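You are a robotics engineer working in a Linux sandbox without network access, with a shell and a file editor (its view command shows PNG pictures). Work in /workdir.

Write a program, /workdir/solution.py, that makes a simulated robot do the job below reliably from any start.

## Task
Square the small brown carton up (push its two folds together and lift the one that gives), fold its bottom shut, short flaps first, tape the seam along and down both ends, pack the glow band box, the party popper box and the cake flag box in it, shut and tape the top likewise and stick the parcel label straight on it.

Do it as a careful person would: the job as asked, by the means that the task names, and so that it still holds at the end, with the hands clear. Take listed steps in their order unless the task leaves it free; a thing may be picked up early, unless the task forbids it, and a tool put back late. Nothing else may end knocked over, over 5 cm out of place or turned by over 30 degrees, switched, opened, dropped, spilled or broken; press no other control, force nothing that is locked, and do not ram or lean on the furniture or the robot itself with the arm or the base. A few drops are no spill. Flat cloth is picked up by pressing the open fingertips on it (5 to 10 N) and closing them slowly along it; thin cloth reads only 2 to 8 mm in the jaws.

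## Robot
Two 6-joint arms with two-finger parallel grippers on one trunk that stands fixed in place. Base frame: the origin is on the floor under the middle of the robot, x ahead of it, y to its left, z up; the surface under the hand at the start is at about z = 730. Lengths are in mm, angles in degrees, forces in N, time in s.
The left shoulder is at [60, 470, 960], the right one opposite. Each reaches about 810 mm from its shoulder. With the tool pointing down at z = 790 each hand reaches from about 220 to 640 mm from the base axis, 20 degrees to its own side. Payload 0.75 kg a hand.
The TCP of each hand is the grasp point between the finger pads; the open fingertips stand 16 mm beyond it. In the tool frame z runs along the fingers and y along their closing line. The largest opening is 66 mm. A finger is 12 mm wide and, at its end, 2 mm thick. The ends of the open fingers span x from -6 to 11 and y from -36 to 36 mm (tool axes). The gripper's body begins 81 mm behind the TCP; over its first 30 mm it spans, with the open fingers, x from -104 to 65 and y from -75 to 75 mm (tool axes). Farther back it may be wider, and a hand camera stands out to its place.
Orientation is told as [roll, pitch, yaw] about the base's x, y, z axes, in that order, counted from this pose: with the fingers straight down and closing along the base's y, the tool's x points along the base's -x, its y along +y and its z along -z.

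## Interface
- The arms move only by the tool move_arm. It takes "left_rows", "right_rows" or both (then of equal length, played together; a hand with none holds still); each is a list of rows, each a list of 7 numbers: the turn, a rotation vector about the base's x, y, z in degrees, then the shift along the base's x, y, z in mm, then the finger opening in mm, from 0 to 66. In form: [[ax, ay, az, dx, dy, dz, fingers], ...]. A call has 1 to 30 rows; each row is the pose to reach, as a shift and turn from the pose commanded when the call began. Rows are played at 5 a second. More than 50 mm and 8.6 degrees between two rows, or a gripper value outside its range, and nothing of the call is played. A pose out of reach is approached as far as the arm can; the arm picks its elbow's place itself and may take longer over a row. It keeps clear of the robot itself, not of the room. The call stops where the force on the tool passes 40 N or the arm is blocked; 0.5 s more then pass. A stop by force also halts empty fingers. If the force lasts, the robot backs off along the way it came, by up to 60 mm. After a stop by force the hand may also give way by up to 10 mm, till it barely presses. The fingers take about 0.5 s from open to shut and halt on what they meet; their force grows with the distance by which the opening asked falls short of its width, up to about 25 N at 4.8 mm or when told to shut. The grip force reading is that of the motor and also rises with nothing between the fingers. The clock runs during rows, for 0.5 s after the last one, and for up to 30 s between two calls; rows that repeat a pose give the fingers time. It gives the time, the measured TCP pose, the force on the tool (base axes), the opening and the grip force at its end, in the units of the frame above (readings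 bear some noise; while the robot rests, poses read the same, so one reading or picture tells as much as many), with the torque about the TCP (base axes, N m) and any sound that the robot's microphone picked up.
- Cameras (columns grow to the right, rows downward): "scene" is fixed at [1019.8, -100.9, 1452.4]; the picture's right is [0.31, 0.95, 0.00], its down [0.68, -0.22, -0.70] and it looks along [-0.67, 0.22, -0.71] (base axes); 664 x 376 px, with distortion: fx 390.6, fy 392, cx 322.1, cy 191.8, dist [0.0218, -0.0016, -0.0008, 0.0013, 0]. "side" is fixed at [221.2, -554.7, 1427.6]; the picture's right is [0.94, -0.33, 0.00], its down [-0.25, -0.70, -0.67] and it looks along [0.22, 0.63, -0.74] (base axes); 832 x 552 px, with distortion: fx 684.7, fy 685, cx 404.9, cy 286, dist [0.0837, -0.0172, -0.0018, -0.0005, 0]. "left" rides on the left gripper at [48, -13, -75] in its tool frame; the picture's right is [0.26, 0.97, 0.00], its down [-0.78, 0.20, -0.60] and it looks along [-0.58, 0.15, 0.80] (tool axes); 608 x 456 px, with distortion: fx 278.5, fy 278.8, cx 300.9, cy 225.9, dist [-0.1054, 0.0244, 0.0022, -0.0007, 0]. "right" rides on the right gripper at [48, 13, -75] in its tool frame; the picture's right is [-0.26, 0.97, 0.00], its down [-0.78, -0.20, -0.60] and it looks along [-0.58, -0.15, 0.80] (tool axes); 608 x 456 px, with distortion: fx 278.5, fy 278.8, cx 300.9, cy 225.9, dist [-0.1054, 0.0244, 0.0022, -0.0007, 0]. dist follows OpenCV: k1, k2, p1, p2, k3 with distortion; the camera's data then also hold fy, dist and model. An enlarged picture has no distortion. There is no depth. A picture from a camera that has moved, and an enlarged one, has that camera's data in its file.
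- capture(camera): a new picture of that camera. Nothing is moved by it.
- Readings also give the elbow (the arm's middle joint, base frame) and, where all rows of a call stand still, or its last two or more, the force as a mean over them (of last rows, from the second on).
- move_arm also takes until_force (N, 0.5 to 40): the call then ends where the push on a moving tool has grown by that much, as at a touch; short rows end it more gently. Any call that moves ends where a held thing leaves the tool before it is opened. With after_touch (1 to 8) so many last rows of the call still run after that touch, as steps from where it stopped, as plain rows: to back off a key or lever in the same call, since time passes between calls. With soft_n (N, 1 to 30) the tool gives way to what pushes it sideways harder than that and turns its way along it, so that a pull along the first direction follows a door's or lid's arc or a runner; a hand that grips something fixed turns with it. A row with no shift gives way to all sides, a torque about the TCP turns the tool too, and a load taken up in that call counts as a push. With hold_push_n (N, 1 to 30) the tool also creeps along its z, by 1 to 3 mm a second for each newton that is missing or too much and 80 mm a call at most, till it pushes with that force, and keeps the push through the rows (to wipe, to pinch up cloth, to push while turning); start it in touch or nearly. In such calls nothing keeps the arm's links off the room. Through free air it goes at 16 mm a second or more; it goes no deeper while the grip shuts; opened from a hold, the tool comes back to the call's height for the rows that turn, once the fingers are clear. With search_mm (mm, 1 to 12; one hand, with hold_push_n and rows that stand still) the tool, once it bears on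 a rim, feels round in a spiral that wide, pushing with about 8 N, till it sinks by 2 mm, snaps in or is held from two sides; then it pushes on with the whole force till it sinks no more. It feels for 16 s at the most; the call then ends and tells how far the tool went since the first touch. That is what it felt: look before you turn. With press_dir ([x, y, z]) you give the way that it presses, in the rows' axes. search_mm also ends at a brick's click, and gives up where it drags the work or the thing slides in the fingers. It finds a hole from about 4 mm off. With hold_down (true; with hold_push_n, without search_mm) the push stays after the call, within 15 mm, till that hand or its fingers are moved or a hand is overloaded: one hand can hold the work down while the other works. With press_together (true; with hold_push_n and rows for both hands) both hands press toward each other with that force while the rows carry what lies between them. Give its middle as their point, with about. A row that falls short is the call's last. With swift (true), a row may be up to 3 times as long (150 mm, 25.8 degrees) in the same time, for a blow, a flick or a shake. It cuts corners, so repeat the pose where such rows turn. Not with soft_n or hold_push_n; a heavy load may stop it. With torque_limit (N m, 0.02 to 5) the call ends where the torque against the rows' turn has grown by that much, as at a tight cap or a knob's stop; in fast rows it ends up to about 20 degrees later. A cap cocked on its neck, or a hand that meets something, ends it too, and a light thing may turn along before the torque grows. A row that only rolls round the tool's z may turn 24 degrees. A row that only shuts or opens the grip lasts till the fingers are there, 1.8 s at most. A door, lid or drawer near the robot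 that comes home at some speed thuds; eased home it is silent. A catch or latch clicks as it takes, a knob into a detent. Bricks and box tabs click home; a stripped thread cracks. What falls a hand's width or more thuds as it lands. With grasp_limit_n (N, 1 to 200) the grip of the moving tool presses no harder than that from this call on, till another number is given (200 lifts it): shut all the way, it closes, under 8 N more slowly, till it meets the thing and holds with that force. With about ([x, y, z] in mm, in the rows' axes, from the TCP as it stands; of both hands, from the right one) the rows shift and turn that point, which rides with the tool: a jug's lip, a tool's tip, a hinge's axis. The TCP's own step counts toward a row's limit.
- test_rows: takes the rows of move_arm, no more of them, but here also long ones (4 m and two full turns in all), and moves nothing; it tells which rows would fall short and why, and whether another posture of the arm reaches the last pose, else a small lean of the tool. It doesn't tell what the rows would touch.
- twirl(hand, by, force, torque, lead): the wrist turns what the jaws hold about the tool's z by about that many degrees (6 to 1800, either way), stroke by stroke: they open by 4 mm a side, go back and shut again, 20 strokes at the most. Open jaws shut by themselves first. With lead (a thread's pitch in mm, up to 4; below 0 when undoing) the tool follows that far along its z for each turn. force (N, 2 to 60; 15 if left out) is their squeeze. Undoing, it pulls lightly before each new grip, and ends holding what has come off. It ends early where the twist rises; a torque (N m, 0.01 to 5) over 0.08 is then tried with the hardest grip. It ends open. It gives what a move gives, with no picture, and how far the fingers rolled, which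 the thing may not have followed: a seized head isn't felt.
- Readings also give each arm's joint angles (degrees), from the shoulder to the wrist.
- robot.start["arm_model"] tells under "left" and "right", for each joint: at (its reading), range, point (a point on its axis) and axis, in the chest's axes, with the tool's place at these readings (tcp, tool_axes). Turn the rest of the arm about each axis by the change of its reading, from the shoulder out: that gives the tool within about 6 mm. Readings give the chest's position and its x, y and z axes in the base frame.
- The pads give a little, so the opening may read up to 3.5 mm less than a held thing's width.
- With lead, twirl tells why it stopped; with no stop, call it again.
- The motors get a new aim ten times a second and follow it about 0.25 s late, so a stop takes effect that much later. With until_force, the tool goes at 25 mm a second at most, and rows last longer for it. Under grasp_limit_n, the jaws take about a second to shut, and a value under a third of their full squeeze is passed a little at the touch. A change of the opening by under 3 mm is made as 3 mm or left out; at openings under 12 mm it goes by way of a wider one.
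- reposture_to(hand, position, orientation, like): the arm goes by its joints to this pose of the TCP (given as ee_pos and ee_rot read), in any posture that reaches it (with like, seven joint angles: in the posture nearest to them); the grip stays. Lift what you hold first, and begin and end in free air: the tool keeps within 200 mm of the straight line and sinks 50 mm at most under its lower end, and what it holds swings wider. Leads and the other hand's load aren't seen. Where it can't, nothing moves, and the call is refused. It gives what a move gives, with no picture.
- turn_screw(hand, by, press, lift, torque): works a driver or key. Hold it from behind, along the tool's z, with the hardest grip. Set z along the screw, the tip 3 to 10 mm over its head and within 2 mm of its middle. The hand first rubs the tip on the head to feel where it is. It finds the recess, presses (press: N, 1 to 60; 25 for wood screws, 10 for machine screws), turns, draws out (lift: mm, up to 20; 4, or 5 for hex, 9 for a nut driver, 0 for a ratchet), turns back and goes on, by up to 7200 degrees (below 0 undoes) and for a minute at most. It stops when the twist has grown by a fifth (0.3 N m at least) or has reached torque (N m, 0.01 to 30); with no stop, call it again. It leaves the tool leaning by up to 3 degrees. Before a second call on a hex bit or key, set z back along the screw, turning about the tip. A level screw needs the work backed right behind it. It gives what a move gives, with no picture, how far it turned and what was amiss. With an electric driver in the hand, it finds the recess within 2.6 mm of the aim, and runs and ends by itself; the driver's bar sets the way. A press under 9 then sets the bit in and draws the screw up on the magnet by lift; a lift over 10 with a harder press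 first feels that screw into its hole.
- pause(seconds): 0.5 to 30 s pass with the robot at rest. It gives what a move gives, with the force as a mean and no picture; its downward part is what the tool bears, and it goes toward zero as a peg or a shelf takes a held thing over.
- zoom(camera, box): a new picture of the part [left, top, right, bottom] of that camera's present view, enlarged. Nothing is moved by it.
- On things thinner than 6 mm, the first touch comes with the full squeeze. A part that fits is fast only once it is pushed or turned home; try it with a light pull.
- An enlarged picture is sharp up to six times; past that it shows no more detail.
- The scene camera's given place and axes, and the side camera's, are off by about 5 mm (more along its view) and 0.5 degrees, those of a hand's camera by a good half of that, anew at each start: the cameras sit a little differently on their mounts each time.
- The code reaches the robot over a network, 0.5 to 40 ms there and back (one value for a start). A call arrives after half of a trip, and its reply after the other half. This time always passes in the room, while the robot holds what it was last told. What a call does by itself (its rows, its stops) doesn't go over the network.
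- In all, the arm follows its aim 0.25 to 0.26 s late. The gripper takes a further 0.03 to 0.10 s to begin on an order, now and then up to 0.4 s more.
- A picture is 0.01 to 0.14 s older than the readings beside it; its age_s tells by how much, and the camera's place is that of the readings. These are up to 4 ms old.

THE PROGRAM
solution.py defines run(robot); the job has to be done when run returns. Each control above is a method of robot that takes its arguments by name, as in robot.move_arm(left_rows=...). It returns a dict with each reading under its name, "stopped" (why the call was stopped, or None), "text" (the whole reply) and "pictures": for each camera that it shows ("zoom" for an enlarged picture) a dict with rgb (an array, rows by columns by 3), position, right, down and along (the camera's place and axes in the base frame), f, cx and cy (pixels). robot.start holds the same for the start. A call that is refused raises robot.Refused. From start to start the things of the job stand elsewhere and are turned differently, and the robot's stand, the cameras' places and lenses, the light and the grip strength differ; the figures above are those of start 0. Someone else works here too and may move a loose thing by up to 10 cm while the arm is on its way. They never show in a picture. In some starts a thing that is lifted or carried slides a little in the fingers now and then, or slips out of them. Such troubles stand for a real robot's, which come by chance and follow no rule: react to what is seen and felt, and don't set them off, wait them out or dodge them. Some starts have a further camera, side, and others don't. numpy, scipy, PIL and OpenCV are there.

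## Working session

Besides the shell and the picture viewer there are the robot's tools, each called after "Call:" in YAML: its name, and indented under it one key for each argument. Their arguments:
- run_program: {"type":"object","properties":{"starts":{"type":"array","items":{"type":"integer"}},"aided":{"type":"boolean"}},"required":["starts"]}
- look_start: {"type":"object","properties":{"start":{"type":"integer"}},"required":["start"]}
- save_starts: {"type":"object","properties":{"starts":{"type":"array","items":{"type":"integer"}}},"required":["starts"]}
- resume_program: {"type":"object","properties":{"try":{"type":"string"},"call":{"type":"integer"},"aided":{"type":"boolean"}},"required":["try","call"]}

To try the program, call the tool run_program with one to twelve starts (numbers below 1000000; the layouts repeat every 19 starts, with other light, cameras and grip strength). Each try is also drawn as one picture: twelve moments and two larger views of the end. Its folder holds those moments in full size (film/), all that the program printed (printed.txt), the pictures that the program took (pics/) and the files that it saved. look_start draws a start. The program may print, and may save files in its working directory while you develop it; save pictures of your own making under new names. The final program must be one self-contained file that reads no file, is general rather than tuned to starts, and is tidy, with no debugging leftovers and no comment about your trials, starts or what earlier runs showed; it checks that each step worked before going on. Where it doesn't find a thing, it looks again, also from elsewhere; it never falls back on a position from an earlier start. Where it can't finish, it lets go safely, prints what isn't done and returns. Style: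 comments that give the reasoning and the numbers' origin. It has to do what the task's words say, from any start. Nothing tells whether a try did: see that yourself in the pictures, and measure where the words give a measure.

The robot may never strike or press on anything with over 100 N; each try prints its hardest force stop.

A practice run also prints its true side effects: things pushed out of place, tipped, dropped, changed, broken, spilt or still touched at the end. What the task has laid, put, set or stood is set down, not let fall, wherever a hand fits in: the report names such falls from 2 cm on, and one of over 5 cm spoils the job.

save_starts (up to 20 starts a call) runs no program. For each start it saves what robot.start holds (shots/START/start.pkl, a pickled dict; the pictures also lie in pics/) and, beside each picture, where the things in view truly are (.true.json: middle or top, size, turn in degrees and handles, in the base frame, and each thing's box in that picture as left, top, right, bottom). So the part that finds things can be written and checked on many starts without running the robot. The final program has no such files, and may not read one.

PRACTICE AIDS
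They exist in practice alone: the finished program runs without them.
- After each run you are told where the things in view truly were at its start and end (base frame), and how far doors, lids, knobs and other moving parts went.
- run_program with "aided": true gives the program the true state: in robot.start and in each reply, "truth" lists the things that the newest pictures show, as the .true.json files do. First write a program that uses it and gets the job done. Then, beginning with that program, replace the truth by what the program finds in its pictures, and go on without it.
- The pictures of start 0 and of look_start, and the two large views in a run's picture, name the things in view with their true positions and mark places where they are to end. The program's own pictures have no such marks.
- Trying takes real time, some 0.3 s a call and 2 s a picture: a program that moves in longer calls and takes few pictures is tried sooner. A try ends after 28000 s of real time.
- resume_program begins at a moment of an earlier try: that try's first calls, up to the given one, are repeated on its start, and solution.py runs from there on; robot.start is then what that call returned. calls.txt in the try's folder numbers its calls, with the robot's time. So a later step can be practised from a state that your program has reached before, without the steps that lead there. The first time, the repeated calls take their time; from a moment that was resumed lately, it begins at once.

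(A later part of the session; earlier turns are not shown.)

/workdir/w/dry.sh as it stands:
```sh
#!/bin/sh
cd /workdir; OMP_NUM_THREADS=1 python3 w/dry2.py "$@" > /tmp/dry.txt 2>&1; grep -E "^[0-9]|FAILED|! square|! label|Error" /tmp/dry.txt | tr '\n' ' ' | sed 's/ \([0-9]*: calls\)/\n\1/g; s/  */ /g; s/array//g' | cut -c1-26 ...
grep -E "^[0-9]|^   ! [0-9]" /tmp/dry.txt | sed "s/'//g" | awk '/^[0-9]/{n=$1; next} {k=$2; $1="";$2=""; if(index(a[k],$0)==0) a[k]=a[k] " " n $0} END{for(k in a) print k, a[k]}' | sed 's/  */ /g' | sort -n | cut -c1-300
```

Call:
run_program:
  starts: [19,22,24,26,29]
  aided: true

```text
start 19: the program ran to its end; ended at 123 s after 67 calls; force stops 1, the hardest at 40 N; side effects: ship carton right is still touched; ship carton left is still touched; picture: runs/078_start19/film.png
truly, at the start (base frame, mm): small brown carton middle [415.0, 80.0, 732.0], turned -111.0 degrees; glow band box middle [407.0, -246.0, 757.0], turned -5.0 degrees; small brown carton inside top [373.0, 96.0, 808.0], turned -111.0 degrees; party popper box middle [438.0, 362.0, 760.0], turned -93.0 degrees; cake flag box middle [353.0, 366.0, 755.0], turned -93.0 degrees; parcel label middle [553.0, 355.0, 814.0], turned -93.0 degrees; small brown carton back bottom flap middle [278.0, -28.0, 741.0], turned to 0.0 degrees (shut 90.0, open 0.0); small brown carton right bottom flap middle [269.0, -62.0, 734.0], turned to -0.0 degrees (shut 90.0, open 0.0); small brown carton back wall middle [361.0, -60.0, 741.0], turned to 178.0 degrees (shut 90.0, open 0.0); small brown carton right wall middle [348.0, -93.0, 734.0], turned to 2.0 degrees (shut 90.0, open 0.0); order board middle [478.0, 360.0, 734.0], turned -93.0 degrees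; label feeder middle [579.0, 354.0, 776.0], turned -93.0 degrees; small brown carton front bottom flap middle [332.0, 112.0, 732.0], turned to 0.0 degrees (shut 90.0, open 0.0); small brown carton back top flap middle [444.0, -92.0, 741.0], turned to 0.0 degrees (shut 90.0, open 0.0); small brown carton right top flap middle [427.0, -124.0, 734.0], turned to -0.0 degrees (shut 90.0, open 0.0); small brown carton left bottom flap middle [348.0, 143.0, 738.0], turned to 0.0 degrees (shut 90.0, open 0.0)
truly, at the end (base frame, mm): small brown carton middle [388.0, 5.0, 746.0], turned -98.0 degrees; glow band box middle [407.0, -246.0, 757.0], turned -5.0 degrees; small brown carton inside top [343.0, 1.0, 822.0], turned -98.0 degrees; party popper box middle [438.0, 362.0, 760.0], turned -93.0 degrees; cake flag box middle [353.0, 366.0, 755.0], turned -93.0 degrees; parcel label middle [553.0, 355.0, 814.0], turned -93.0 degrees; small brown carton left wall middle [409.0, 160.0, 821.0], turned to 135.0 degrees (shut 90.0, open 0.0); small brown carton right wall middle [380.0, -59.0, 794.0], turned to 135.0 degrees (shut 90.0, open 0.0); small brown carton left top flap middle [493.0, 149.0, 821.0], turned to -0.0 degrees (shut 90.0, open 0.0); small brown carton left bottom flap middle [324.0, 171.0, 821.0], turned to -0.0 degrees (shut 90.0, open 0.0); small brown carton back wall middle [400.0, 95.0, 869.0], turned to 45.0 degrees (shut 90.0, open 0.0); small brown carton right bottom flap middle [296.0, -48.0, 794.0], turned to 0.0 degrees (shut 90.0, open 0.0); small brown carton right top flap middle [464.0, -70.0, 794.0], turned to -0.0 degrees (shut 90.0, open 0.0); small brown carton back top flap middle [488.0, 84.0, 869.0], turned to 0.0 degrees (shut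 90.0, open 0.0); small brown carton back bottom flap middle [312.0, 107.0, 869.0], turned to 0.0 degrees (shut 90.0, open 0.0); small brown carton front bottom flap middle [300.0, 17.0, 747.0], turned to 0.2 degrees (shut 90.0, open 0.0)
truly, parts that move: small brown carton back bottom flap turns from 90 (shut) to 0 (open) degrees: 0 at the start, 0 to 0 on the way, 0 at the end; small brown carton right bottom flap turns from 90 (shut) to 0 (open) degrees: -0 at the start, -0 to -0 on the way, 0 at the end; small brown carton back wall turns from 90 (shut) to 0 (open) degrees: 178 at the start, 45 to 178 on the way, 45 at the end; small brown carton right wall turns from 90 (shut) to 0 (open) degrees: 2 at the start, 2 to 135 on the way, 135 at the end; small brown carton front bottom flap turns from 90 (shut) to 0 (open) degrees: 0 at the start, 0 to 0.2 on the way, 0.2 at the end; small brown carton back top flap turns from 90 (shut) to 0 (open) degrees: 0 at the start, 0 to 0 on the way, 0 at the end; small brown carton right top flap turns from 90 (shut) to 0 (open) degrees: -0 at the start, -0 to -0 on the way, -0 at the end; small brown carton left bottom flap turns from 90 (shut) to 0 (open) degrees: 0 at the start, 0 to 0 on the way, -0 at the end

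start 22: the program ran to its end; ended at 159 s after 88 calls; force stops 1, the hardest at 40 N; side effects: ship carton right is still touched; ship carton back is still touched; ship carton left is still touched; picture: runs/078_start22/film.png
truly, at the start (base frame, mm): small brown carton middle [395.0, 62.0, 732.0], turned -80.0 degrees; glow band box middle [325.0, -264.0, 757.0], turned 6.0 degrees; small brown carton inside top [351.0, 55.0, 808.0], turned -80.0 degrees; party popper box middle [394.0, 352.0, 760.0], turned -99.0 degrees; cake flag box middle [310.0, 365.0, 755.0], turned -99.0 degrees; parcel label middle [507.0, 335.0, 814.0], turned -99.0 degrees; small brown carton back bottom flap middle [332.0, -100.0, 741.0], turned to 0.0 degrees (shut 90.0, open 0.0); small brown carton front bottom flap middle [307.0, 48.0, 732.0], turned to 0.0 degrees (shut 90.0, open 0.0); label feeder middle [533.0, 331.0, 776.0], turned -99.0 degrees; small brown carton left bottom flap middle [305.0, 83.0, 738.0], turned to 0.0 degrees (shut 90.0, open 0.0); small brown carton back wall middle [419.0, -86.0, 741.0], turned to 178.0 degrees (shut 90.0, open 0.0); order board middle [433.0, 346.0, 734.0], turned -99.0 degrees; small brown carton left wall middle [389.0, 97.0, 738.0], turned to 2.0 degrees (shut 90.0, open 0.0); small brown carton back top flap middle [507.0, -71.0, 741.0], turned to 0.0 degrees (shut 90.0, open 0.0); small brown carton front top flap middle [482.0, 77.0, 732.0], turned to 0.0 degrees (shut 90.0, open 0.0); small brown carton left top flap middle [473.0, 111.0, 738.0], turned to 0.0 degrees (shut 90.0, open 0.0)
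truly, at the end (base frame, mm): small brown carton middle [444.0, -46.0, 746.0], turned -70.0 degrees; glow band box middle [325.0, -264.0, 757.0], turned 6.0 degrees; small brown carton inside top [406.0, -71.0, 822.0], turned -70.0 degrees; party popper box middle [394.0, 352.0, 760.0], turned -99.0 degrees; cake flag box middle [310.0, 365.0, 755.0], turned -99.0 degrees; parcel label middle [507.0, 335.0, 814.0], turned -99.0 degrees; small brown carton left wall middle [391.0, 101.0, 822.0], turned to 134.9 degrees (shut 90.0, open 0.0); small brown carton right wall middle [466.0, -107.0, 794.0], turned to 134.9 degrees (shut 90.0, open 0.0); small brown carton left top flap middle [471.0, 129.0, 822.0], turned to -0.0 degrees (shut 90.0, open 0.0); small brown carton left bottom flap middle [312.0, 72.0, 822.0], turned to 0.0 degrees (shut 90.0, open 0.0); small brown carton back wall middle [414.0, 39.0, 869.0], turned to 45.1 degrees (shut 90.0, open 0.0); small brown carton right bottom flap middle [386.0, -136.0, 794.0], turned to 0.0 degrees (shut 90.0, open 0.0); small brown carton right top flap middle [546.0, -79.0, 794.0], turned to 0.0 degrees (shut 90.0, open 0.0); small brown carton back top flap middle [497.0, 69.0, 869.0], turned to 0.1 degrees (shut 90.0, open 0.0); small brown carton back bottom flap middle [330.0, 9.0, 869.0], turned to 0.1 degrees (shut 90.0, open 0.0); small brown carton front bottom flap middle [360.0, -76.0, 746.0], turned to 0.1 degrees (shut 90.0, open 0.0)
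truly, parts that move: small brown carton back bottom flap turns from 90 (shut) to 0 (open) degrees: 0 at the start, 0 to 0.1 on the way, 0.1 at the end; small brown carton front bottom flap turns from 90 (shut) to 0 (open) degrees: 0 at the start, 0 to 0.1 on the way, 0.1 at the end; small brown carton left bottom flap turns from 90 (shut) to 0 (open) degrees: 0 at the start, 0 to 0 on the way, 0 at the end; small brown carton back wall turns from 90 (shut) to 0 (open) degrees: 178 at the start, 45.1 to 178 on the way, 45.1 at the end; small brown carton left wall turns from 90 (shut) to 0 (open) degrees: 2 at the start, 2 to 134.9 on the way, 134.9 at the end; small brown carton back top flap turns from 90 (shut) to 0 (open) degrees: 0 at the start, 0 to 0.1 on the way, 0.1 at the end; small brown carton front top flap turns from 90 (shut) to 0 (open) degrees: 0 at the start, 0 to 0.4 on the way, 0.4 at the end; small brown carton left top flap turns from 90 (shut) to 0 (open) degrees: 0 at the start, 0 to 0 on the way, -0 at the end

start 24: the program ran to its end; ended at 257 s after 145 calls; force stops 1, the hardest at 40 N; side effects: ship carton right is still touched; ship carton left is still touched; picture: runs/078_start24/film.png
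truly, at the start (base frame, mm): small brown carton middle [317.0, 84.0, 732.0], turned -75.0 degrees; glow band box middle [329.0, -228.0, 757.0], turned 1.0 degrees; small brown carton inside top [274.0, 73.0, 808.0], turned -75.0 degrees; party popper box middle [448.0, 334.0, 760.0], turned 88.0 degrees; cake flag box middle [533.0, 331.0, 755.0], turned 88.0 degrees; parcel label middle [333.0, 337.0, 814.0], turned 88.0 degrees; label feeder middle [307.0, 338.0, 776.0], turned 88.0 degrees; small brown carton back wall middle [355.0, -61.0, 741.0], turned to 178.0 degrees (shut 90.0, open 0.0); order board middle [408.0, 335.0, 734.0], turned 88.0 degrees; small brown carton back top flap middle [441.0, -38.0, 741.0], turned to 0.0 degrees (shut 90.0, open 0.0); small brown carton back bottom flap middle [269.0, -84.0, 741.0], turned to 0.0 degrees (shut 90.0, open 0.0); small brown carton left wall middle [308.0, 118.0, 738.0], turned to 2.0 degrees (shut 90.0, open 0.0); small brown carton front top flap middle [403.0, 107.0, 732.0], turned to 0.0 degrees (shut 90.0, open 0.0); small brown carton front bottom flap middle [231.0, 61.0, 732.0], turned to 0.0 degrees (shut 90.0, open 0.0); small brown carton left top flap middle [390.0, 140.0, 738.0], turned to 0.0 degrees (shut 90.0, open 0.0); small brown carton left bottom flap middle [226.0, 96.0, 738.0], turned to 0.0 degrees (shut 90.0, open 0.0)
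truly, at the end (base frame, mm): small brown carton middle [363.0, 6.0, 744.0], turned -115.0 degrees; glow band box middle [328.0, -232.0, 757.0], turned 2.0 degrees; small brown carton inside top [319.0, 17.0, 821.0], turned -115.0 degrees; party popper box middle [448.0, 335.0, 760.0], turned 88.0 degrees; cake flag box middle [533.0, 331.0, 755.0], turned 88.0 degrees; parcel label middle [333.0, 337.0, 814.0], turned 88.0 degrees; small brown carton left wall middle [429.0, 149.0, 816.0], turned to 135.0 degrees (shut 90.0, open 0.0); small brown carton right wall middle [336.0, -52.0, 793.0], turned to 135.0 degrees (shut 90.0, open 0.0); small brown carton left top flap middle [506.0, 113.0, 816.0], turned to 0.0 degrees (shut 90.0, open 0.0); small brown carton left bottom flap middle [352.0, 185.0, 816.0], turned to 0.0 degrees (shut 90.0, open 0.0); small brown carton back wall middle [402.0, 91.0, 865.0], turned to 45.0 degrees (shut 90.0, open 0.0); small brown carton right top flap middle [413.0, -88.0, 793.0], turned to 0.0 degrees (shut 90.0, open 0.0); small brown carton right bottom flap middle [259.0, -16.0, 793.0], turned to 0.0 degrees (shut 90.0, open 0.0); small brown carton back top flap middle [483.0, 53.0, 865.0], turned to 0.0 degrees (shut 90.0, open 0.0); small brown carton back bottom flap middle [321.0, 128.0, 865.0], turned to 0.0 degrees (shut 90.0, open 0.0); small brown carton front top flap middle [444.0, -31.0, 744.0], turned to 0.1 degrees (shut 90.0, open 0.0)
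truly, parts that move: small brown carton back wall turns from 90 (shut) to 0 (open) degrees: 178 at the start, 45 to 178 on the way, 45 at the end; small brown carton back top flap turns from 90 (shut) to 0 (open) degrees: 0 at the start, 0 to 0 on the way, 0 at the end; small brown carton back bottom flap turns from 90 (shut) to 0 (open) degrees: 0 at the start, 0 to 0 on the way, 0 at the end; small brown carton left wall turns from 90 (shut) to 0 (open) degrees: 2 at the start, 2 to 135 on the way, 135 at the end; small brown carton front top flap turns from 90 (shut) to 0 (open) degrees: 0 at the start, 0 to 0.1 on the way, 0.1 at the end; small brown carton front bottom flap turns from 90 (shut) to 0 (open) degrees: 0 at the start, 0 to 0.3 on the way, 0.3 at the end; small brown carton left top flap turns from 90 (shut) to 0 (open) degrees: 0 at the start, 0 to 0 on the way, 0 at the end; small brown carton left bottom flap turns from 90 (shut) to 0 (open) degrees: 0 at the start, 0 to 0 on the way, 0 at the end

start 26: the program ran to its end; ended at 244 s after 138 calls; force stops 1, the hardest at 40 N; side effects: ship carton right is still touched; ship carton back is still touched; ship carton left is still touched; picture: runs/078_start26/film.png
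truly, at the start (base frame, mm): small brown carton middle [380.0, 105.0, 732.0], turned -90.0 degrees; glow band box middle [350.0, -225.0, 757.0], turned 0.0 degrees; small brown carton inside top [335.0, 105.0, 808.0], turned -90.0 degrees; party popper box middle [360.0, 335.0, 760.0], turned -90.0 degrees; cake flag box middle [275.0, 335.0, 755.0], turned -90.0 degrees; parcel label middle [475.0, 335.0, 814.0], turned -90.0 degrees; order board middle [400.0, 335.0, 734.0], turned -90.0 degrees; label feeder middle [501.0, 335.0, 776.0], turned -90.0 degrees; small brown carton back bottom flap middle [291.0, -45.0, 741.0], turned to 0.0 degrees (shut 90.0, open 0.0); small brown carton back wall middle [380.0, -45.0, 741.0], turned to 178.0 degrees (shut 90.0, open 0.0); small brown carton right bottom flap middle [295.0, -80.0, 734.0], turned to -0.0 degrees (shut 90.0, open 0.0); small brown carton left wall middle [380.0, 140.0, 738.0], turned to 2.0 degrees (shut 90.0, open 0.0); small brown carton left bottom flap middle [295.0, 140.0, 738.0], turned to 0.0 degrees (shut 90.0, open 0.0); small brown carton front bottom flap middle [291.0, 105.0, 732.0], turned to 0.0 degrees (shut 90.0, open 0.0); yellow birthday t-shirt middle [350.0, 619.0, 758.0], its own corners (two of the hem, then the upper outer ends) [[287.0, 637.0, 732.0], [316.0, 550.0, 732.0], [346.0, 523.0, 731.0], [306.0, 701.0, 731.0]], the middle of its top edge [450.0, 598.0, 732.0], 20% lying open; small brown carton left top flap middle [465.0, 140.0, 738.0], turned to 0.0 degrees (shut 90.0, open 0.0)
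truly, at the end (base frame, mm): small brown carton middle [342.0, -3.0, 748.0], turned -95.0 degrees; glow band box middle [350.0, -227.0, 757.0], turned -1.0 degrees; small brown carton inside top [296.0, -10.0, 824.0], turned -95.0 degrees; party popper box middle [362.0, 340.0, 760.0], turned -91.0 degrees; cake flag box middle [275.0, 335.0, 755.0], turned -90.0 degrees; parcel label middle [475.0, 335.0, 814.0], turned -90.0 degrees; small brown carton left wall middle [355.0, 151.0, 826.0], turned to 135.0 degrees (shut 90.0, open 0.0); small brown carton right wall middle [336.0, -68.0, 795.0], turned to 135.0 degrees (shut 90.0, open 0.0); small brown carton left top flap middle [440.0, 143.0, 826.0], turned to 0.0 degrees (shut 90.0, open 0.0); small brown carton left bottom flap middle [271.0, 159.0, 826.0], turned to 0.0 degrees (shut 90.0, open 0.0); small brown carton back wall middle [349.0, 85.0, 872.0], turned to 45.0 degrees (shut 90.0, open 0.0); small brown carton right top flap middle [420.0, -76.0, 795.0], turned to -0.0 degrees (shut 90.0, open 0.0); small brown carton right bottom flap middle [251.0, -61.0, 795.0], turned to 0.0 degrees (shut 90.0, open 0.0); small brown carton back top flap middle [438.0, 77.0, 872.0], turned to 0.0 degrees (shut 90.0, open 0.0); small brown carton back bottom flap middle [261.0, 93.0, 872.0], turned to 0.0 degrees (shut 90.0, open 0.0); small brown carton front top flap middle [430.0, -11.0, 748.0], turned to 0.2 degrees (shut 90.0, open 0.0)
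truly, parts that move: small brown carton back bottom flap turns from 90 (shut) to 0 (open) degrees: 0 at the start, 0 to 0 on the way, 0 at the end; small brown carton back wall turns from 90 (shut) to 0 (open) degrees: 178 at the start, 45 to 178 on the way, 45 at the end; small brown carton right bottom flap turns from 90 (shut) to 0 (open) degrees: -0 at the start, -0 to -0 on the way, 0 at the end; small brown carton left wall turns from 90 (shut) to 0 (open) degrees: 2 at the start, 2 to 135 on the way, 135 at the end; small brown carton left bottom flap turns from 90 (shut) to 0 (open) degrees: 0 at the start, 0 to 0 on the way, 0 at the end; small brown carton front bottom flap turns from 90 (shut) to 0 (open) degrees: 0 at the start, 0 to 0 on the way, 0 at the end; small brown carton left top flap turns from 90 (shut) to 0 (open) degrees: 0 at the start, 0 to 0 on the way, 0 at the end; small brown carton front top flap turns from 90 (shut) to 0 (open) degrees: 0 at the start, 0 to 0.2 on the way, 0.2 at the end

start 29: the program ran to its end; ended at 104 s after 60 calls; force stops 1, the hardest at 40 N; side effects: none; picture: runs/078_start29/film.png
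truly, at the start (base frame, mm): small brown carton middle [347.0, 59.0, 732.0], turned -102.0 degrees; glow band box middle [312.0, -261.0, 757.0], turned -11.0 degrees; small brown carton inside top [303.0, 68.0, 808.0], turned -102.0 degrees; party popper box middle [320.0, 323.0, 760.0], turned -86.0 degrees; cake flag box middle [236.0, 317.0, 755.0], turned -86.0 degrees; parcel label middle [435.0, 331.0, 814.0], turned -86.0 degrees; small brown carton back wall middle [317.0, -88.0, 741.0], turned to 178.0 degrees (shut 90.0, open 0.0); small brown carton back top flap middle [404.0, -106.0, 741.0], turned to 0.0 degrees (shut 90.0, open 0.0); small brown carton left wall middle [354.0, 94.0, 738.0], turned to 2.0 degrees (shut 90.0, open 0.0); small brown carton front top flap middle [434.0, 41.0, 732.0], turned to 0.0 degrees (shut 90.0, open 0.0); small brown carton left top flap middle [437.0, 77.0, 738.0], turned to 0.0 degrees (shut 90.0, open 0.0); small brown carton back bottom flap middle [230.0, -70.0, 741.0], turned to 0.0 degrees (shut 90.0, open 0.0); small brown carton front bottom flap middle [260.0, 77.0, 732.0], turned to 0.0 degrees (shut 90.0, open 0.0); small brown carton left bottom flap middle [271.0, 111.0, 738.0], turned to 0.0 degrees (shut 90.0, open 0.0); label feeder middle [461.0, 332.0, 776.0], turned -86.0 degrees; order board middle [360.0, 326.0, 734.0], turned -86.0 degrees
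truly, at the end (base frame, mm): small brown carton middle [374.0, 73.0, 732.0], turned -68.0 degrees; glow band box middle [312.0, -261.0, 757.0], turned -11.0 degrees; small brown carton inside top [333.0, 57.0, 808.0], turned -68.0 degrees; party popper box middle [320.0, 323.0, 760.0], turned -86.0 degrees; cake flag box middle [236.0, 317.0, 755.0], turned -86.0 degrees; parcel label middle [435.0, 331.0, 814.0], turned -86.0 degrees; small brown carton right wall middle [442.0, -99.0, 734.0], turned to 2.0 degrees (shut 90.0, open 0.0); small brown carton left wall middle [361.0, 106.0, 738.0], turned to 2.0 degrees (shut 90.0, open 0.0); small brown carton right bottom flap middle [363.0, -130.0, 734.0], turned to -0.0 degrees (shut 90.0, open 0.0); small brown carton left bottom flap middle [282.0, 75.0, 738.0], turned to 0.0 degrees (shut 90.0, open 0.0); small brown carton right top flap middle [521.0, -68.0, 734.0], turned to -0.0 degrees (shut 90.0, open 0.0); small brown carton back wall middle [429.0, -66.0, 741.0], turned to 178.0 degrees (shut 90.0, open 0.0); small brown carton left top flap middle [440.0, 137.0, 738.0], turned to 0.0 degrees (shut 90.0, open 0.0); order board middle [360.0, 326.0, 734.0], turned -86.0 degrees; small brown carton back bottom flap middle [347.0, -99.0, 741.0], turned to 0.0 degrees (shut 90.0, open 0.0); small brown carton back top flap middle [512.0, -33.0, 741.0], turned to 0.0 degrees (shut 90.0, open 0.0)
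truly, parts that move: small brown carton back wall turns from 90 (shut) to 0 (open) degrees: 178 at the start, 178 to 178 on the way, 178 at the end; small brown carton back top flap turns from 90 (shut) to 0 (open) degrees: 0 at the start, 0 to 0 on the way, 0 at the end; small brown carton left wall turns from 90 (shut) to 0 (open) degrees: 2 at the start, 2 to 2 on the way, 2 at the end; small brown carton front top flap turns from 90 (shut) to 0 (open) degrees: 0 at the start, 0 to 0 on the way, 0 at the end; small brown carton left top flap turns from 90 (shut) to 0 (open) degrees: 0 at the start, 0 to 0 on the way, 0 at the end; small brown carton back bottom flap turns from 90 (shut) to 0 (open) degrees: 0 at the start, 0 to 0 on the way, 0 at the end; small brown carton front bottom flap turns from 90 (shut) to 0 (open) degrees: 0 at the start, 0 to 0 on the way, 0 at the end; small brown carton left bottom flap turns from 90 (shut) to 0 (open) degrees: 0 at the start, 0 to 0 on the way, 0 at the end
```

```bash
cd /workdir; for s in 19 22 24 26 29; do echo "--- $s"; cat runs/078_start$s/log.txt | cut -c1-200; done; tail -n 14 runs/078_start19/trace.txt | cut -c1-220
```

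```text
--- 19
== 0 looking round at call 0, 0s
#45 friction [0.66,1.04,0.61,0.4,1.08,0.94][0.11,0.09,0.03,-0.32,-0.17,0.14] [0.46,1.03,0.76,0.7,1.26,0.4][0,0.24,-0.13,-0.15,0.18,0.11]
  offsets [-0.3,-0.2,-0,1.8,-1.4,-0.1] [0.5,0.2,-0.3,-2.7,0.8,-1.9]
== 1 squaring the carton at call 45, 153s
#49 carton true [388.1,10] az 69.0 sh 2 [0,0,0,0] | expected [388.1,10] az 69.0 sh 2 [0,0,0,0]
#56 carton true [384.3,41] az 81.0 sh 2 [0,0,0,0] | expected [380,45] az 81.0 sh 2 [0,0,0,0]
#67 STOPPED stopped in row 18 (right hand): the force on the tool passed its limit at 40 N (the readin
FAILED #67 Stopped('stopped in row 18 (right hand): the force on the tool passed its limit at 40 N (the readings are from after the stop); the commanded pose is now the measured one') ['square:1028', 
--- 22
== 0 looking round at call 0, 0s
#45 friction [0.48,1.17,0.4,0.4,0.79,0.64][0.11,-0.03,0.24,-0.21,-0.27,-0.01] [0.72,1.06,0.9,0.73,0.4,0.4][-0.01,0.23,-0.08,-0.3,0.08,-0.11]
  offsets [0,-0.2,-0.3,-1.3,2,0.5] [-0.2,-0.3,-0.3,1.6,0.3,-1.9]
== 1 squaring the carton at call 45, 163s
#49 carton true [408,-11.8] az 100.0 sh 2 [0,0,0,0] | expected [408,-11.8] az 100.0 sh 2 [0,0,0,0]
#56 carton true [399.2,15.7] az 108.0 sh 2 [0,0,0,0] | expected [396,20] az 108.0 sh 2 [0,0,0,0]
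#68 carton true [404.2,4.7] az 108.0 sh 2 [0,0,0,0] | expected [399.2,15.7] az 108.0 sh 2 [0,0,0,0]
#75 carton true [404.2,13.7] az 108.0 sh 2 [0,0,0,0] | expected [396,20] az 108.0 sh 2 [0,0,0,0]
#88 STOPPED stopped in row 22 (right hand): the force on the tool passed its limit at 40 N (the readin
FAILED #88 Stopped('stopped in row 22 (right hand): the force on the tool passed its limit at 40 N (the readings are from after the stop); the commanded pose is now the measured one') ['square:1028', 
--- 24
== 0 looking round at call 0, 0s
#45 friction [0.82,1.11,0.63,0.4,1.19,0.4][0,0.07,0.14,-0.13,-0.15,-0.02] [0.69,0.94,1.12,0.4,0.4,0.4][-0.02,0.14,-0.07,-0.25,0.02,-0.11]
  offsets [-0.6,-0.3,-0.1,2.3,2.3,-4.4] [0,0.1,-0.1,0.1,2.4,-1.6]
== 1 squaring the carton at call 45, 146s
#49 carton true [336.4,11.6] az 105.0 sh 2 [0,0,0,0] | expected [336.4,11.6] az 105.0 sh 2 [0,0,0,0]
#56 carton true [374.7,34] az 67.0 sh 2 [0,0,0,0] | expected [372,30] az 66.0 sh 2 [0,0,0,0]
#68 carton true [357.9,17.5] az 68.0 sh 2 [0,0,0,0] | expected [374.7,34] az 67.0 sh 2 [0,0,0,0]
#75 carton true [374.5,30.5] az 66.0 sh 2 [0,0,0,0] | expected [372,30] az 66.0 sh 2 [0,0,0,0]
#87 carton true [363.3,20.1] az 65.0 sh 2 [0,0,0,0] | expected [374.5,30.5] az 66.0 sh 2 [0,0,0,0]
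#94 carton true [375.5,28.5] az 66.0 sh 2 [0,0,0,0] | expected [372,30] az 66.0 sh 2 [0,0,0,0]
#106 carton true [366.5,17.5] az 66.0 sh 2 [0,0,0,0] | expected [375.5,28.5] az 66.0 sh 2 [0,0,0,0]
#113 carton true [376.5,29.5] az 66.0 sh 2 [0,0,0,0] | expected [372,30] az 66.0 sh 2 [0,0,0,0]
#125 carton true [349.4,12.6] az 70.0 sh 2 [0,0,0,0] | expected [376.5,29.5] az 66.0 sh 2 [0,0,0,0]
#132 carton true [373.3,31.1] az 65.0 sh 2 [0,0,0,0] | expected [372,30] az 66.0 sh 2 [0,0,0,0]
#145 STOPPED stopped in row 19 (right hand): the force on the tool passed its limit at 40 N (the readin
FAILED #145 Stopped('stopped in row 19 (right hand): the force on the tool passed its limit at 40 N (the readings are from after the stop); the commanded pose is now the measured one') ['square:1028',
--- 26
== 0 looking round at call 0, 0s
#45 friction [0.47,1.08,0.82,0.4,0.4,0.4][0.05,0.14,0.13,-0.09,0.01,-0.14] [0.86,1.16,0.47,0.4,0.42,0.84][0.01,0.26,-0.1,-0.03,0.15,-0.05]
  offsets [-1.1,0.1,0,2.7,1.9,2] [-0.3,-0.4,0.5,2.7,-0.7,1.9]
== 1 squaring the carton at call 45, 150s
#49 carton true [380,30] az 90.0 sh 2 [0,0,0,0] | expected [380,30] az 90.0 sh 2 [0,0,0,0]
#56 carton true [342.8,39.2] az 86.0 sh 2 [0,0,0,0] | expected [332,40] az 84.0 sh 2 [0,0,0,0]
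#68 carton true [343.5,45.3] az 85.0 sh 2 [0,0,0,0] | expected [342.8,39.2] az 86.0 sh 2 [0,0,0,0]
#80 carton true [344.2,50.5] az 84.0 sh 2 [0,0,0,0] | expected [343.5,45.3] az 85.0 sh 2 [0,0,0,0]
#87 carton true [337.9,40.6] az 83.0 sh 2 [0,0,0,0] | expected [332,40] az 84.0 sh 2 [0,0,0,0]
#94 carton true [338.2,40.5] az 84.0 sh 2 [0,0,0,0] | expected [332,40] az 84.0 sh 2 [0,0,0,0]
#106 carton true [341.5,36.3] az 85.0 sh 2 [0,0,0,0] | expected [338.2,40.5] az 84.0 sh 2 [0,0,0,0]
#118 carton true [339.2,24.5] az 84.0 sh 2 [0,0,0,0] | expected [341.5,36.3] az 85.0 sh 2 [0,0,0,0]
#125 carton true [339.5,35.3] az 85.0 sh 2 [0,0,0,0] | expected [332,40] az 84.0 sh 2 [0,0,0,0]
#138 STOPPED stopped in row 18 (right hand): the force on the tool passed its limit at 40 N (the readin
FAILED #138 Stopped('stopped in row 18 (right hand): the force on the tool passed its limit at 40 N (the readings are from after the stop); the commanded pose is now the measured one') ['square:1028',
--- 29
== 0 looking round at call 0, 0s
#45 friction [0.4,1.44,0.4,1.06,1.61,0.4][-0.01,0.1,-0.03,-0.15,-0,-0.07] [0.75,1.13,0.84,0.66,0.78,0.4][0.02,0.16,-0.02,-0.07,0,-0.03]
  offsets [1.7,0.5,-0.3,-4.3,-1.6,-1.5] [0.5,0.4,-0.2,-2.7,0.2,-0.5]
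== 1 squaring the carton at call 45, 138s
#49 carton true [331.4,-14.3] az 78.0 sh 2 [0,0,0,0] | expected [331.4,-14.3] az 78.0 sh 2 [0,0,0,0]
#56 carton true [402.1,3.5] az 112.0 sh 2 [0,0,0,0] | expected [404,0] az 111.0 sh 2 [0,0,0,0]
#60 STOPPED stopped in row 3 (left hand): the force on the tool passed its limit at 40 N (the readings
FAILED #60 Stopped('stopped in row 3 (left hand): the force on the tool passed its limit at 40 N (the readings are from after the stop); the commanded pose is now the measured one') ['square:1028', 'p
#52 drag:1011 l p=[401,178,804] e=[0,-0,-1] F=[0,-1,-5] w=50.0 r p=[362,-69,808] e=[0.2,-0.4,-1.5] F=[-1,-2,-6] w=50.0 
#53 travel:533 l p=[293,263,985] e=[0.3,-0.1,1.4] F=[6,-5,1] w=65.9 r p=[491,-164,983] e=[-0.4,-0.3,0.7] F=[-3,-1,-5] w=65.9 
#54 watch:827 l p=[293,263,985] e=[0.2,0,1.5] F=[6,-4,1] w=65.9 r p=[491,-164,984] e=[-0.4,-0.2,1.5] F=[-2,-1,-5] w=65.9 
#57 travel:533 l p=[417,246,788] e=[0.7,0.3,0.9] F=[-6,3,4] w=50.0 r p=[354,-163,789] e=[2.5,1.2,0.4] F=[7,6,-4] w=50.0 
#58 push_open:1037 l p=[418,246,749] e=[1.4,0.6,4.7] F=[-11,6,15] w=49.8 r p=[354,-163,750] e=[2.1,0.9,5.7] F=[-9,-13,20] w=50.8 
#59 push_open:1040 l p=[416,241,749] e=[0.5,0.3,-0.1] F=[-7,5,4] w=50.0 r p=[353,-159,753] e=[0.6,-0.1,0] F=[-6,-6,4] w=50.0 
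#60 push_open:1042 l p=[417,233,750] e=[2.1,0.7,1.4] F=[4,14,-4] w=50.0 r p=[359,-149,755] e=[4.9,1.1,2.4] F=[-4,-16,-2] w=50.0 
#61 push_open:1047 l p=[416,226,749] e=[2.2,1.7,-0.4] F=[-7,20,3] w=50.0 r p=[354,-147,796] e=[0.4,2.2,-2.1] F=[5,-7,-4] w=50.0 
#62 push_open:1047 l p=[409,186,749] e=[2.1,0.9,-0.4] F=[-6,12,2] w=50.0 r p=[352,-157,851] e=[-1.3,-0.5,-2.1] F=[-3,-5,-4] w=50.0 
#63 push_open:1047 l p=[401,149,748] e=[0.2,0.5,-0.7] F=[2,2,2] w=50.0 r p=[354,-144,889] e=[-0.9,-0.3,0.9] F=[-2,-5,-3] w=50.0 
#64 push_open:1047 l p=[400,141,748] e=[-0.1,-1.3,0.3] F=[1,1,3] w=50.0 r p=[361,-99,900] e=[-0.3,2.4,2.8] F=[-7,-8,5] w=50.0 
#65 push_open:1052 r p=[367,-70,897] e=[-0.8,-5,4.3] F=[-12,-16,18] w=50.1 
#66 push_open:1054 l p=[407,181,867] e=[0.7,-0.2,-0.2] F=[4,-3,-6] w=50.0 
#67 push_open:1055 r p=[386,-21,872] e=[0,0,0] F=[9,11,6] w=50.0 
```

```bash
cd /workdir; for s in 22 24 26 29; do echo "--- $s"; grep -E "push_open:10(37|40|42|47)|settle" runs/078_start$s/trace.txt | sed 's/push_open://; s/ w=[0-9.]*//g' | cut -c1-140 | head -26; done; sed -n 1033,1050p solution.py
```

```text
--- 22
#58 1037 l p=[339,211,751] e=[3.4,-1.8,7] F=[-10,14,26] r p=[465,-180,751] e=[1.6,1.3,7.4] F=[-11,-10,12] 
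#59 1040 l p=[337,209,751] e=[0.7,1.4,-0.1] F=[-8,10,11] r p=[462,-175,754] e=[0.4,1.8,-0.2] F=[-8,-4,3] 
#60 settle:325 l p=[339,208,751] e=[2.3,-0.1,-0.6] F=[-7,7,8] r p=[459,-179,754] e=[-2.4,-1.8,-0.4] F=[-6,-3,2] 
#61 settle:325 l p=[335,208,751] e=[-1.4,-0.3,0] F=[-4,5,7] r p=[465,-176,756] e=[3,1,2.2] F=[-10,-5,3] 
#62 1042 l p=[339,198,753] e=[-0.4,-1.4,1.3] F=[-7,14,-2] r p=[461,-167,757] e=[2.2,1.8,2.6] F=[-2,-15,1] 
#63 1047 l p=[346,179,758] e=[3.8,-12.2,6.9] F=[-5,5,4] r p=[446,-151,797] e=[-13.7,18.4,-3.6] F=[8,5,-6] 
#77 1037 l p=[343,209,751] e=[2.5,-1.3,7] F=[-14,14,28] r p=[470,-183,751] e=[1.5,1.1,7.3] F=[-13,-9,11] 
#78 1040 l p=[343,207,751] e=[1,0.8,0] F=[-7,5,4] r p=[467,-178,757] e=[0.5,1.4,2.4] F=[-9,-5,5] 
#79 settle:325 l p=[341,205,751] e=[-0.2,-1.2,-0.1] F=[-6,6,5] r p=[468,-178,755] e=[1.5,0.6,-0.2] F=[-9,-5,4] 
#80 settle:325 l p=[343,206,751] e=[1,-0.4,-0.1] F=[-3,3,5] r p=[466,-179,754] e=[-0.7,-0.2,-0.5] F=[-8,-5,4] 
#81 1042 l p=[347,197,753] e=[2.9,-0.4,2.1] F=[-7,17,-0] r p=[465,-169,757] e=[0.7,1.4,1.8] F=[4,-13,1] 
#82 1047 l p=[350,189,751] e=[2.7,0.4,0] F=[-12,22,9] r p=[461,-172,796] e=[-3.8,-0.3,-5.5] F=[13,-8,-3] 
#83 1047 l p=[364,145,751] e=[2.2,2.5,-0.5] F=[-10,16,8] r p=[467,-187,851] e=[-2.3,-1.6,-5.2] F=[0,-6,-1] 
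#84 1047 l p=[381,103,752] e=[4.7,3.2,0.5] F=[-5,12,10] r p=[466,-181,890] e=[-1.3,0.7,-0.7] F=[1,-4,-2] 
#85 1047 l p=[384,92,750] e=[5.5,0.5,0.4] F=[1,5,7] r p=[451,-139,902] e=[-4.2,3,1.9] F=[-8,-7,6] 
--- 24
#58 1037 l p=[459,224,751] e=[3.6,-1.2,7.1] F=[-10,5,13] r p=[295,-153,749] e=[1.5,4.2,5.4] F=[-7,-16,23] 
#59 1040 l p=[454,220,752] e=[0.1,-0.5,0.4] F=[-6,3,4] r p=[297,-152,753] e=[1.6,0.4,0.4] F=[-5,-6,4] 
#60 settle:325 r p=[295,-152,752] e=[-1,0.1,-0.2] F=[-5,-6,5] 
#61 settle:325 l p=[454,220,751] e=[0.6,-0.4,-0.1] F=[-9,4,4] r p=[297,-152,753] e=[1.3,0.3,0.4] F=[-2,-4,5] 
#62 1042 l p=[450,211,751] e=[0.2,-0.9,-0.4] F=[-1,15,1] r p=[303,-143,756] e=[3.5,1.6,3.3] F=[-7,-13,0] 
#63 1047 l p=[440,188,753] e=[-7.7,-16.8,2] F=[-8,8,5] r p=[304,-136,802] e=[4.8,7.7,4] F=[6,7,-5] 
#77 1037 l p=[461,220,750] e=[2.3,0.6,6] F=[-11,7,14] r p=[291,-156,749] e=[0.6,3,5.3] F=[-8,-12,15] 
#78 1040 l p=[457,214,750] e=[0.4,-1.2,-0] F=[-2,3,7] r p=[294,-153,754] e=[1.7,1.2,1.3] F=[-5,-6,5] 
#79 settle:325 l p=[457,215,750] e=[0.5,-0.5,-0.1] F=[7,-1,9] r p=[292,-154,752] e=[-0.4,1,-1.2] F=[-5,-6,4] 
#80 settle:325 l p=[457,215,750] e=[0.2,0.1,0.1] F=[3,-2,3] r p=[293,-155,754] e=[0.6,-0.9,0.9] F=[-5,-5,4] 
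#81 1042 l p=[451,204,750] e=[-1.7,-2.6,0.2] F=[3,12,5] r p=[301,-140,760] e=[4.9,6.5,7.2] F=[-4,-8,6] 
#82 1047 l p=[443,191,751] e=[-6.9,-9.5,0.3] F=[-4,10,3] r p=[300,-138,804] e=[4.2,7.5,4.5] F=[5,7,-6] 
#96 1037 l p=[461,219,750] e=[1.1,0.6,6.1] F=[-12,7,15] r p=[292,-158,749] e=[0.5,3,5.4] F=[-7,-14,17] 
#97 1040 l p=[461,218,750] e=[2.8,4.4,-0.1] F=[-8,7,7] r p=[294,-155,752] e=[0.4,1.8,0.9] F=[-5,-6,5] 
#98 settle:325 l p=[456,206,750] e=[-1.7,-7.4,-0] F=[1,0,6] r p=[294,-157,750] e=[0.4,-0.3,-1.5] F=[-4,-4,4] 
#99 settle:325 l p=[458,215,750] e=[0.2,1.5,-0.3] F=[7,2,11] r p=[292,-156,752] e=[-0.7,0.1,1.1] F=[-4,-6,5] 
#100 1042 l p=[453,206,750] e=[-1.5,0.7,-0.2] F=[1,16,3] r p=[301,-146,756] e=[4.2,2.5,5.1] F=[-11,-16,4] 
#101 1047 l p=[444,190,750] e=[-7.4,-8.6,0.1] F=[-5,12,6] r p=[301,-140,802] e=[4,8.2,5] F=[5,7,-7] 
#115 1037 l p=[462,219,750] e=[1.5,-0.1,5.9] F=[-15,9,14] r p=[294,-158,750] e=[1.7,2.3,5.6] F=[-9,-16,22] 
#116 1040 l p=[460,217,750] e=[0.8,2.6,-0] F=[-8,8,8] r p=[295,-156,754] e=[0.4,-0.1,0.8] F=[-5,-5,4] 
#117 settle:325 l p=[460,210,751] e=[1.7,-4.8,0.5] F=[1,1,2] r p=[294,-154,752] e=[0.2,1.3,-0.7] F=[-5,-6,5] 
#118 settle:325 l p=[460,216,750] e=[1,1.8,0] F=[6,-0,7] r p=[295,-154,754] e=[0.8,1.2,0.7] F=[-4,-5,5] 
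#119 1042 l p=[453,204,750] e=[-1.9,-2.3,0.1] F=[2,11,3] r p=[304,-138,761] e=[6.6,9.2,8.4] F=[-5,-7,3] 
#120 1047 l p=[439,182,752] e=[-12.9,-17.6,1.7] F=[-8,6,4] r p=[304,-138,804] e=[5.5,8.6,4.8] F=[5,6,-6] 
#134 1037 l p=[464,218,750] e=[2.7,-0.8,6] F=[-7,3,12] r p=[287,-155,749] e=[1.7,1.8,5.4] F=[-8,-13,18] 
#135 1040 l p=[463,220,750] e=[3.8,5.5,-0] F=[2,6,11] r p=[290,-151,752] e=[2.2,1.8,1.1] F=[-5,-5,5] 
--- 26
#58 1037 l p=[361,244,750] e=[4.1,-2.2,6.4] F=[-9,4,16] r p=[329,-167,749] e=[1,1.3,5] F=[-8,-13,20] 
#59 1040 l p=[360,241,753] e=[2.7,-0.2,1.9] F=[-4,2,5] r p=[328,-163,751] e=[-0.3,-0.4,-1] F=[-5,-5,4] 
#60 settle:325 l p=[356,241,749] e=[-0.7,0.2,-1.9] F=[-7,3,4] r p=[331,-163,753] e=[2,0.2,1.4] F=[-3,-5,5] 
#61 settle:325 l p=[359,241,752] e=[2.1,-0.2,0.9] F=[-4,3,4] r p=[328,-164,751] e=[-0.4,-0.7,-0.7] F=[-6,-6,4] 
#62 1042 l p=[355,221,756] e=[-0.8,-10.7,5.1] F=[1,0,-5] r p=[327,-145,756] e=[-2,8.9,4.1] F=[-1,-1,-5] 
#63 1047 l p=[355,212,756] e=[-0.6,-13.1,5.3] F=[-6,6,6] r p=[327,-141,801] e=[-2.4,11.8,3.5] F=[6,8,-7] 
#70 1037 l p=[365,249,757] e=[3.9,-2.7,12.7] F=[-14,12,32] r p=[326,-159,749] e=[0.4,2.1,4.7] F=[-7,-9,16] 
#71 1040 l p=[363,247,757] e=[1.7,-0,-0.2] F=[-5,5,4] r p=[326,-157,752] e=[-0.1,-0.4,-0.2] F=[-5,-5,5] 
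#72 settle:325 l p=[361,246,756] e=[-0.5,-0.9,-0.5] F=[-7,5,4] 
#73 settle:325 l p=[365,246,758] e=[3.5,-1.2,1.4] F=[-3,1,4] 
#74 1042 l p=[359,227,762] e=[-1.5,-10.8,5] F=[-2,1,-6] r p=[327,-137,758] e=[0.9,10.3,5.3] F=[1,0,-5] 
#75 1047 l p=[358,218,763] e=[-1.5,-12.3,5.7] F=[-7,4,4] r p=[327,-136,803] e=[-0.1,11.3,4.1] F=[5,7,-7] 
#96 1037 l p=[364,244,749] e=[3.9,-2.7,4.6] F=[-6,2,13] r p=[318,-166,749] e=[1.1,0.3,4.9] F=[-6,-12,19] 
#97 1040 l p=[361,241,749] e=[1.9,-0.8,-0.2] F=[-6,4,5] r p=[318,-162,751] e=[0.9,-0.6,0.1] F=[-4,-6,4] 
#98 settle:325 l p=[359,242,750] e=[-0.6,-0,0.7] F=[-6,4,5] r p=[316,-160,751] e=[-0.5,0.6,-0.1] F=[-6,-6,4] 
#99 settle:325 l p=[360,242,748] e=[0.2,-0.1,-0.7] F=[-6,4,4] r p=[317,-161,752] e=[-0.2,0.1,0.6] F=[-5,-4,5] 
#100 1042 l p=[359,225,754] e=[0.9,-7.2,4.9] F=[-2,10,-0] r p=[320,-146,756] e=[1.7,5.9,4.8] F=[-2,-9,-3] 
#101 1047 l p=[357,214,755] e=[-0.3,-11.6,6.6] F=[-6,8,9] r p=[318,-140,802] e=[0,11.2,5.1] F=[5,6,-7] 
#108 1037 l p=[362,242,748] e=[2.5,-0.6,3.8] F=[-10,7,15] r p=[325,-169,749] e=[1.2,1.2,4.8] F=[-7,-10,18] 
#109 1040 l p=[361,238,748] e=[2,0.3,0.3] F=[-5,4,5] r p=[324,-166,752] e=[-0.1,-0.9,0.2] F=[-5,-7,5] 
#110 settle:325 l p=[360,238,748] e=[0.8,-0.2,-0.2] F=[-2,2,4] r p=[324,-164,752] e=[-0.1,1.3,0.1] F=[-3,-2,5] 
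#111 settle:325 l p=[358,237,749] e=[-0.7,-0.5,0.8] F=[-6,4,5] r p=[324,-167,752] e=[0.5,-1.1,-0.5] F=[-4,-5,4] 
#112 1042 l p=[357,223,751] e=[-0.9,-6.2,3.3] F=[0,8,-2] r p=[327,-149,758] e=[2.5,7.3,6] F=[-0,-5,-2] 
#113 1047 l p=[354,210,753] e=[-3.2,-11.7,4.9] F=[-4,6,6] r p=[325,-145,803] e=[0.4,10.9,4.5] F=[6,7,-7] 
#127 1037 l p=[361,242,748] e=[3.1,0.1,4] F=[-9,9,15] r p=[323,-171,749] e=[1.3,0.8,4.8] F=[-8,-12,19] 
#128 1040 l p=[360,237,748] e=[2.5,0.6,0.1] F=[-6,5,4] r p=[323,-167,750] e=[1.1,-0.7,-0.5] F=[-5,-6,5] 
--- 29
#58 1037 l p=[326,195,747] e=[1.3,-0.6,3] F=[-11,14,24] r p=[480,-188,746] e=[-0.1,1.3,2.4] F=[-10,-6,7] 
#59 1040 l p=[323,195,747] e=[-3.6,4.2,-0.2] F=[-14,16,18] r p=[480,-183,750] e=[2.2,1.4,0.8] F=[-9,-4,3] 
#60 settle:325 l p=[323,195,747] e=[0,0,0] F=[-3,2,9] r p=[476,-189,747] e=[0,0,0] F=[-6,-5,5] 
    def push_open(self, plan, height):
        start, u = plan.carton.shear, plan.carton.u
        self.approach(plan.squeeze(start, 0, 12, 40, 40))
        if start < 15:
            self.move([plan.squeeze(2, 0, 12, 14, 14), plan.squeeze(2, 0, 12, -3.5, -4.2)], step=8)
            plan.level = {h: self.error(h)[2] - 3.5 for h in HANDS}
            start = 2
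        self.move([plan.squeeze(start, 0, 16, 4, height + 4), plan.squeeze(start, 0, 7, .3, height)], step=5)
        self.settle(*HANDS)
        self.move([plan.squeeze(start, force, -2, .3, height) for force in (3, 16 if start < 15 else 8)], step=3)
        for angles in ((7, 10, 15, 20), (25, 30, 35, 40, 45), (50, 55, 60, 65, 70), (75, 80, 85, 90)):
            way = [plan.squeeze(a, np.interp(a, [15, 45, 75], [20, 12, 8]), -2, .3 if a < 25 else 1, height)
                   for a in angles if a > start]
            if way:
                self.move(way, step=4 if angles[0] < 20 else 8)
                if angles[-1] < 50 and (self.error('right') - self.error('left')) @ u > 6:
                    self.move([plan.squeeze(angles[-1], 0, 20, 10, 10), plan.squeeze(angles[-1], 0, 20, 60, 60)], step=15)
                    self.see_carton()
```

```bash
cd /workdir; for s in 24 26; do echo "--- $s"; tail -n 12 runs/078_start$s/trace.txt | sed 's/push_open://; s/ w=[0-9.]*//g' | cut -c1-140; done; ls runs/078_start24/film; ls runs/078_start24/pics | tail -4
```

```text
--- 24
#134 1037 l p=[464,218,750] e=[2.7,-0.8,6] F=[-7,3,12] r p=[287,-155,749] e=[1.7,1.8,5.4] F=[-8,-13,18] 
#135 1040 l p=[463,220,750] e=[3.8,5.5,-0] F=[2,6,11] r p=[290,-151,752] e=[2.2,1.8,1.1] F=[-5,-5,5] 
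#136 settle:325 l p=[458,209,750] e=[-1.2,-5.2,0.2] F=[2,-0,3] r p=[285,-153,750] e=[-2.6,-0.8,-0.8] F=[-5,-3,5] 
#137 settle:325 l p=[457,217,750] e=[-1.6,2.3,-0.1] F=[-4,4,8] r p=[288,-151,751] e=[0.5,1.7,0.5] F=[-4,-6,4] 
#138 1042 l p=[453,208,750] e=[-2.1,1.9,0.1] F=[-1,18,2] r p=[295,-141,754] e=[3.3,3.6,2.8] F=[-10,-16,3] 
#139 1047 l p=[450,201,750] e=[-1.5,1.3,0] F=[-1,17,5] r p=[294,-141,794] e=[2.1,2.4,-2.8] F=[1,-1,-6] 
#140 1047 l p=[433,165,750] e=[-1.4,1.8,-1.1] F=[-6,12,3] r p=[290,-150,849] e=[1.1,-0.4,-2.3] F=[-5,-6,-4] 
#141 1047 l p=[418,131,750] e=[-1.3,1.3,-0.5] F=[-8,9,5] r p=[296,-138,888] e=[1.9,0.1,1.5] F=[-2,-5,-3] 
#142 1047 l p=[414,124,749] e=[-2.1,0.1,-0.1] F=[-7,8,6] r p=[316,-97,900] e=[3.1,1.6,4] F=[-5,-10,5] 
#143 1052 r p=[329,-70,897] e=[1,-4.2,4.5] F=[-8,-15,18] 
#144 1054 l p=[432,161,867] e=[-1.2,0.8,-2] F=[-2,-0,-6] 
#145 1055 r p=[358,-18,871] e=[0,0,0] F=[7,10,5] 
--- 26
#127 1037 l p=[361,242,748] e=[3.1,0.1,4] F=[-9,9,15] r p=[323,-171,749] e=[1.3,0.8,4.8] F=[-8,-12,19] 
#128 1040 l p=[360,237,748] e=[2.5,0.6,0.1] F=[-6,5,4] r p=[323,-167,750] e=[1.1,-0.7,-0.5] F=[-5,-6,5] 
#129 settle:325 l p=[356,237,749] e=[-0.9,0.1,0.6] F=[-5,4,4] r p=[321,-166,752] e=[-0.3,0.8,1.8] F=[-6,-6,4] 
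#130 settle:325 l p=[358,236,748] e=[1,-1,-0.1] F=[-5,4,5] r p=[323,-169,749] e=[1.3,-2.6,-1.5] F=[-4,-9,8] 
#131 1042 l p=[359,225,750] e=[3.1,-2.8,1.7] F=[-1,14,-3] r p=[325,-154,752] e=[2.1,3,1.7] F=[-3,-15,-2] 
#132 1047 l p=[358,219,748] e=[2.5,-1.8,-0.1] F=[-6,17,6] r p=[324,-154,794] e=[1.2,3.2,-2] F=[5,-3,-6] 
#133 1047 l p=[354,178,748] e=[1.7,-1.9,-0.7] F=[-6,12,2] r p=[320,-164,847] e=[-1.6,-0.5,-4.1] F=[-1,-4,-5] 
#134 1047 l p=[351,144,749] e=[2,0.3,0.2] F=[3,6,7] r p=[322,-151,884] e=[-1.5,-0.6,-1.5] F=[1,-3,-4] 
#135 1047 l p=[351,137,747] e=[2.7,-0.4,0.5] F=[4,5,5] r p=[326,-105,898] e=[-0.4,2.6,3] F=[-5,-8,7] 
#136 1052 r p=[330,-75,896] e=[-0.6,-3.5,4.5] F=[-8,-15,20] 
#137 1054 l p=[352,175,867] e=[0.4,-1.9,0.3] F=[7,-5,-5] 
#138 1055 r p=[342,-26,872] e=[0,0,0] F=[7,9,6] 
00_0s.png
01_22s.png
02_35s.png
03_73s.png
04_85s.png
05_104s.png
06_121s.png
07_142s.png
08_165s.png
09_198s.png
10_221s.png
11_257s.png
156_left.json
156_left.png
157_right.json
157_right.png
```

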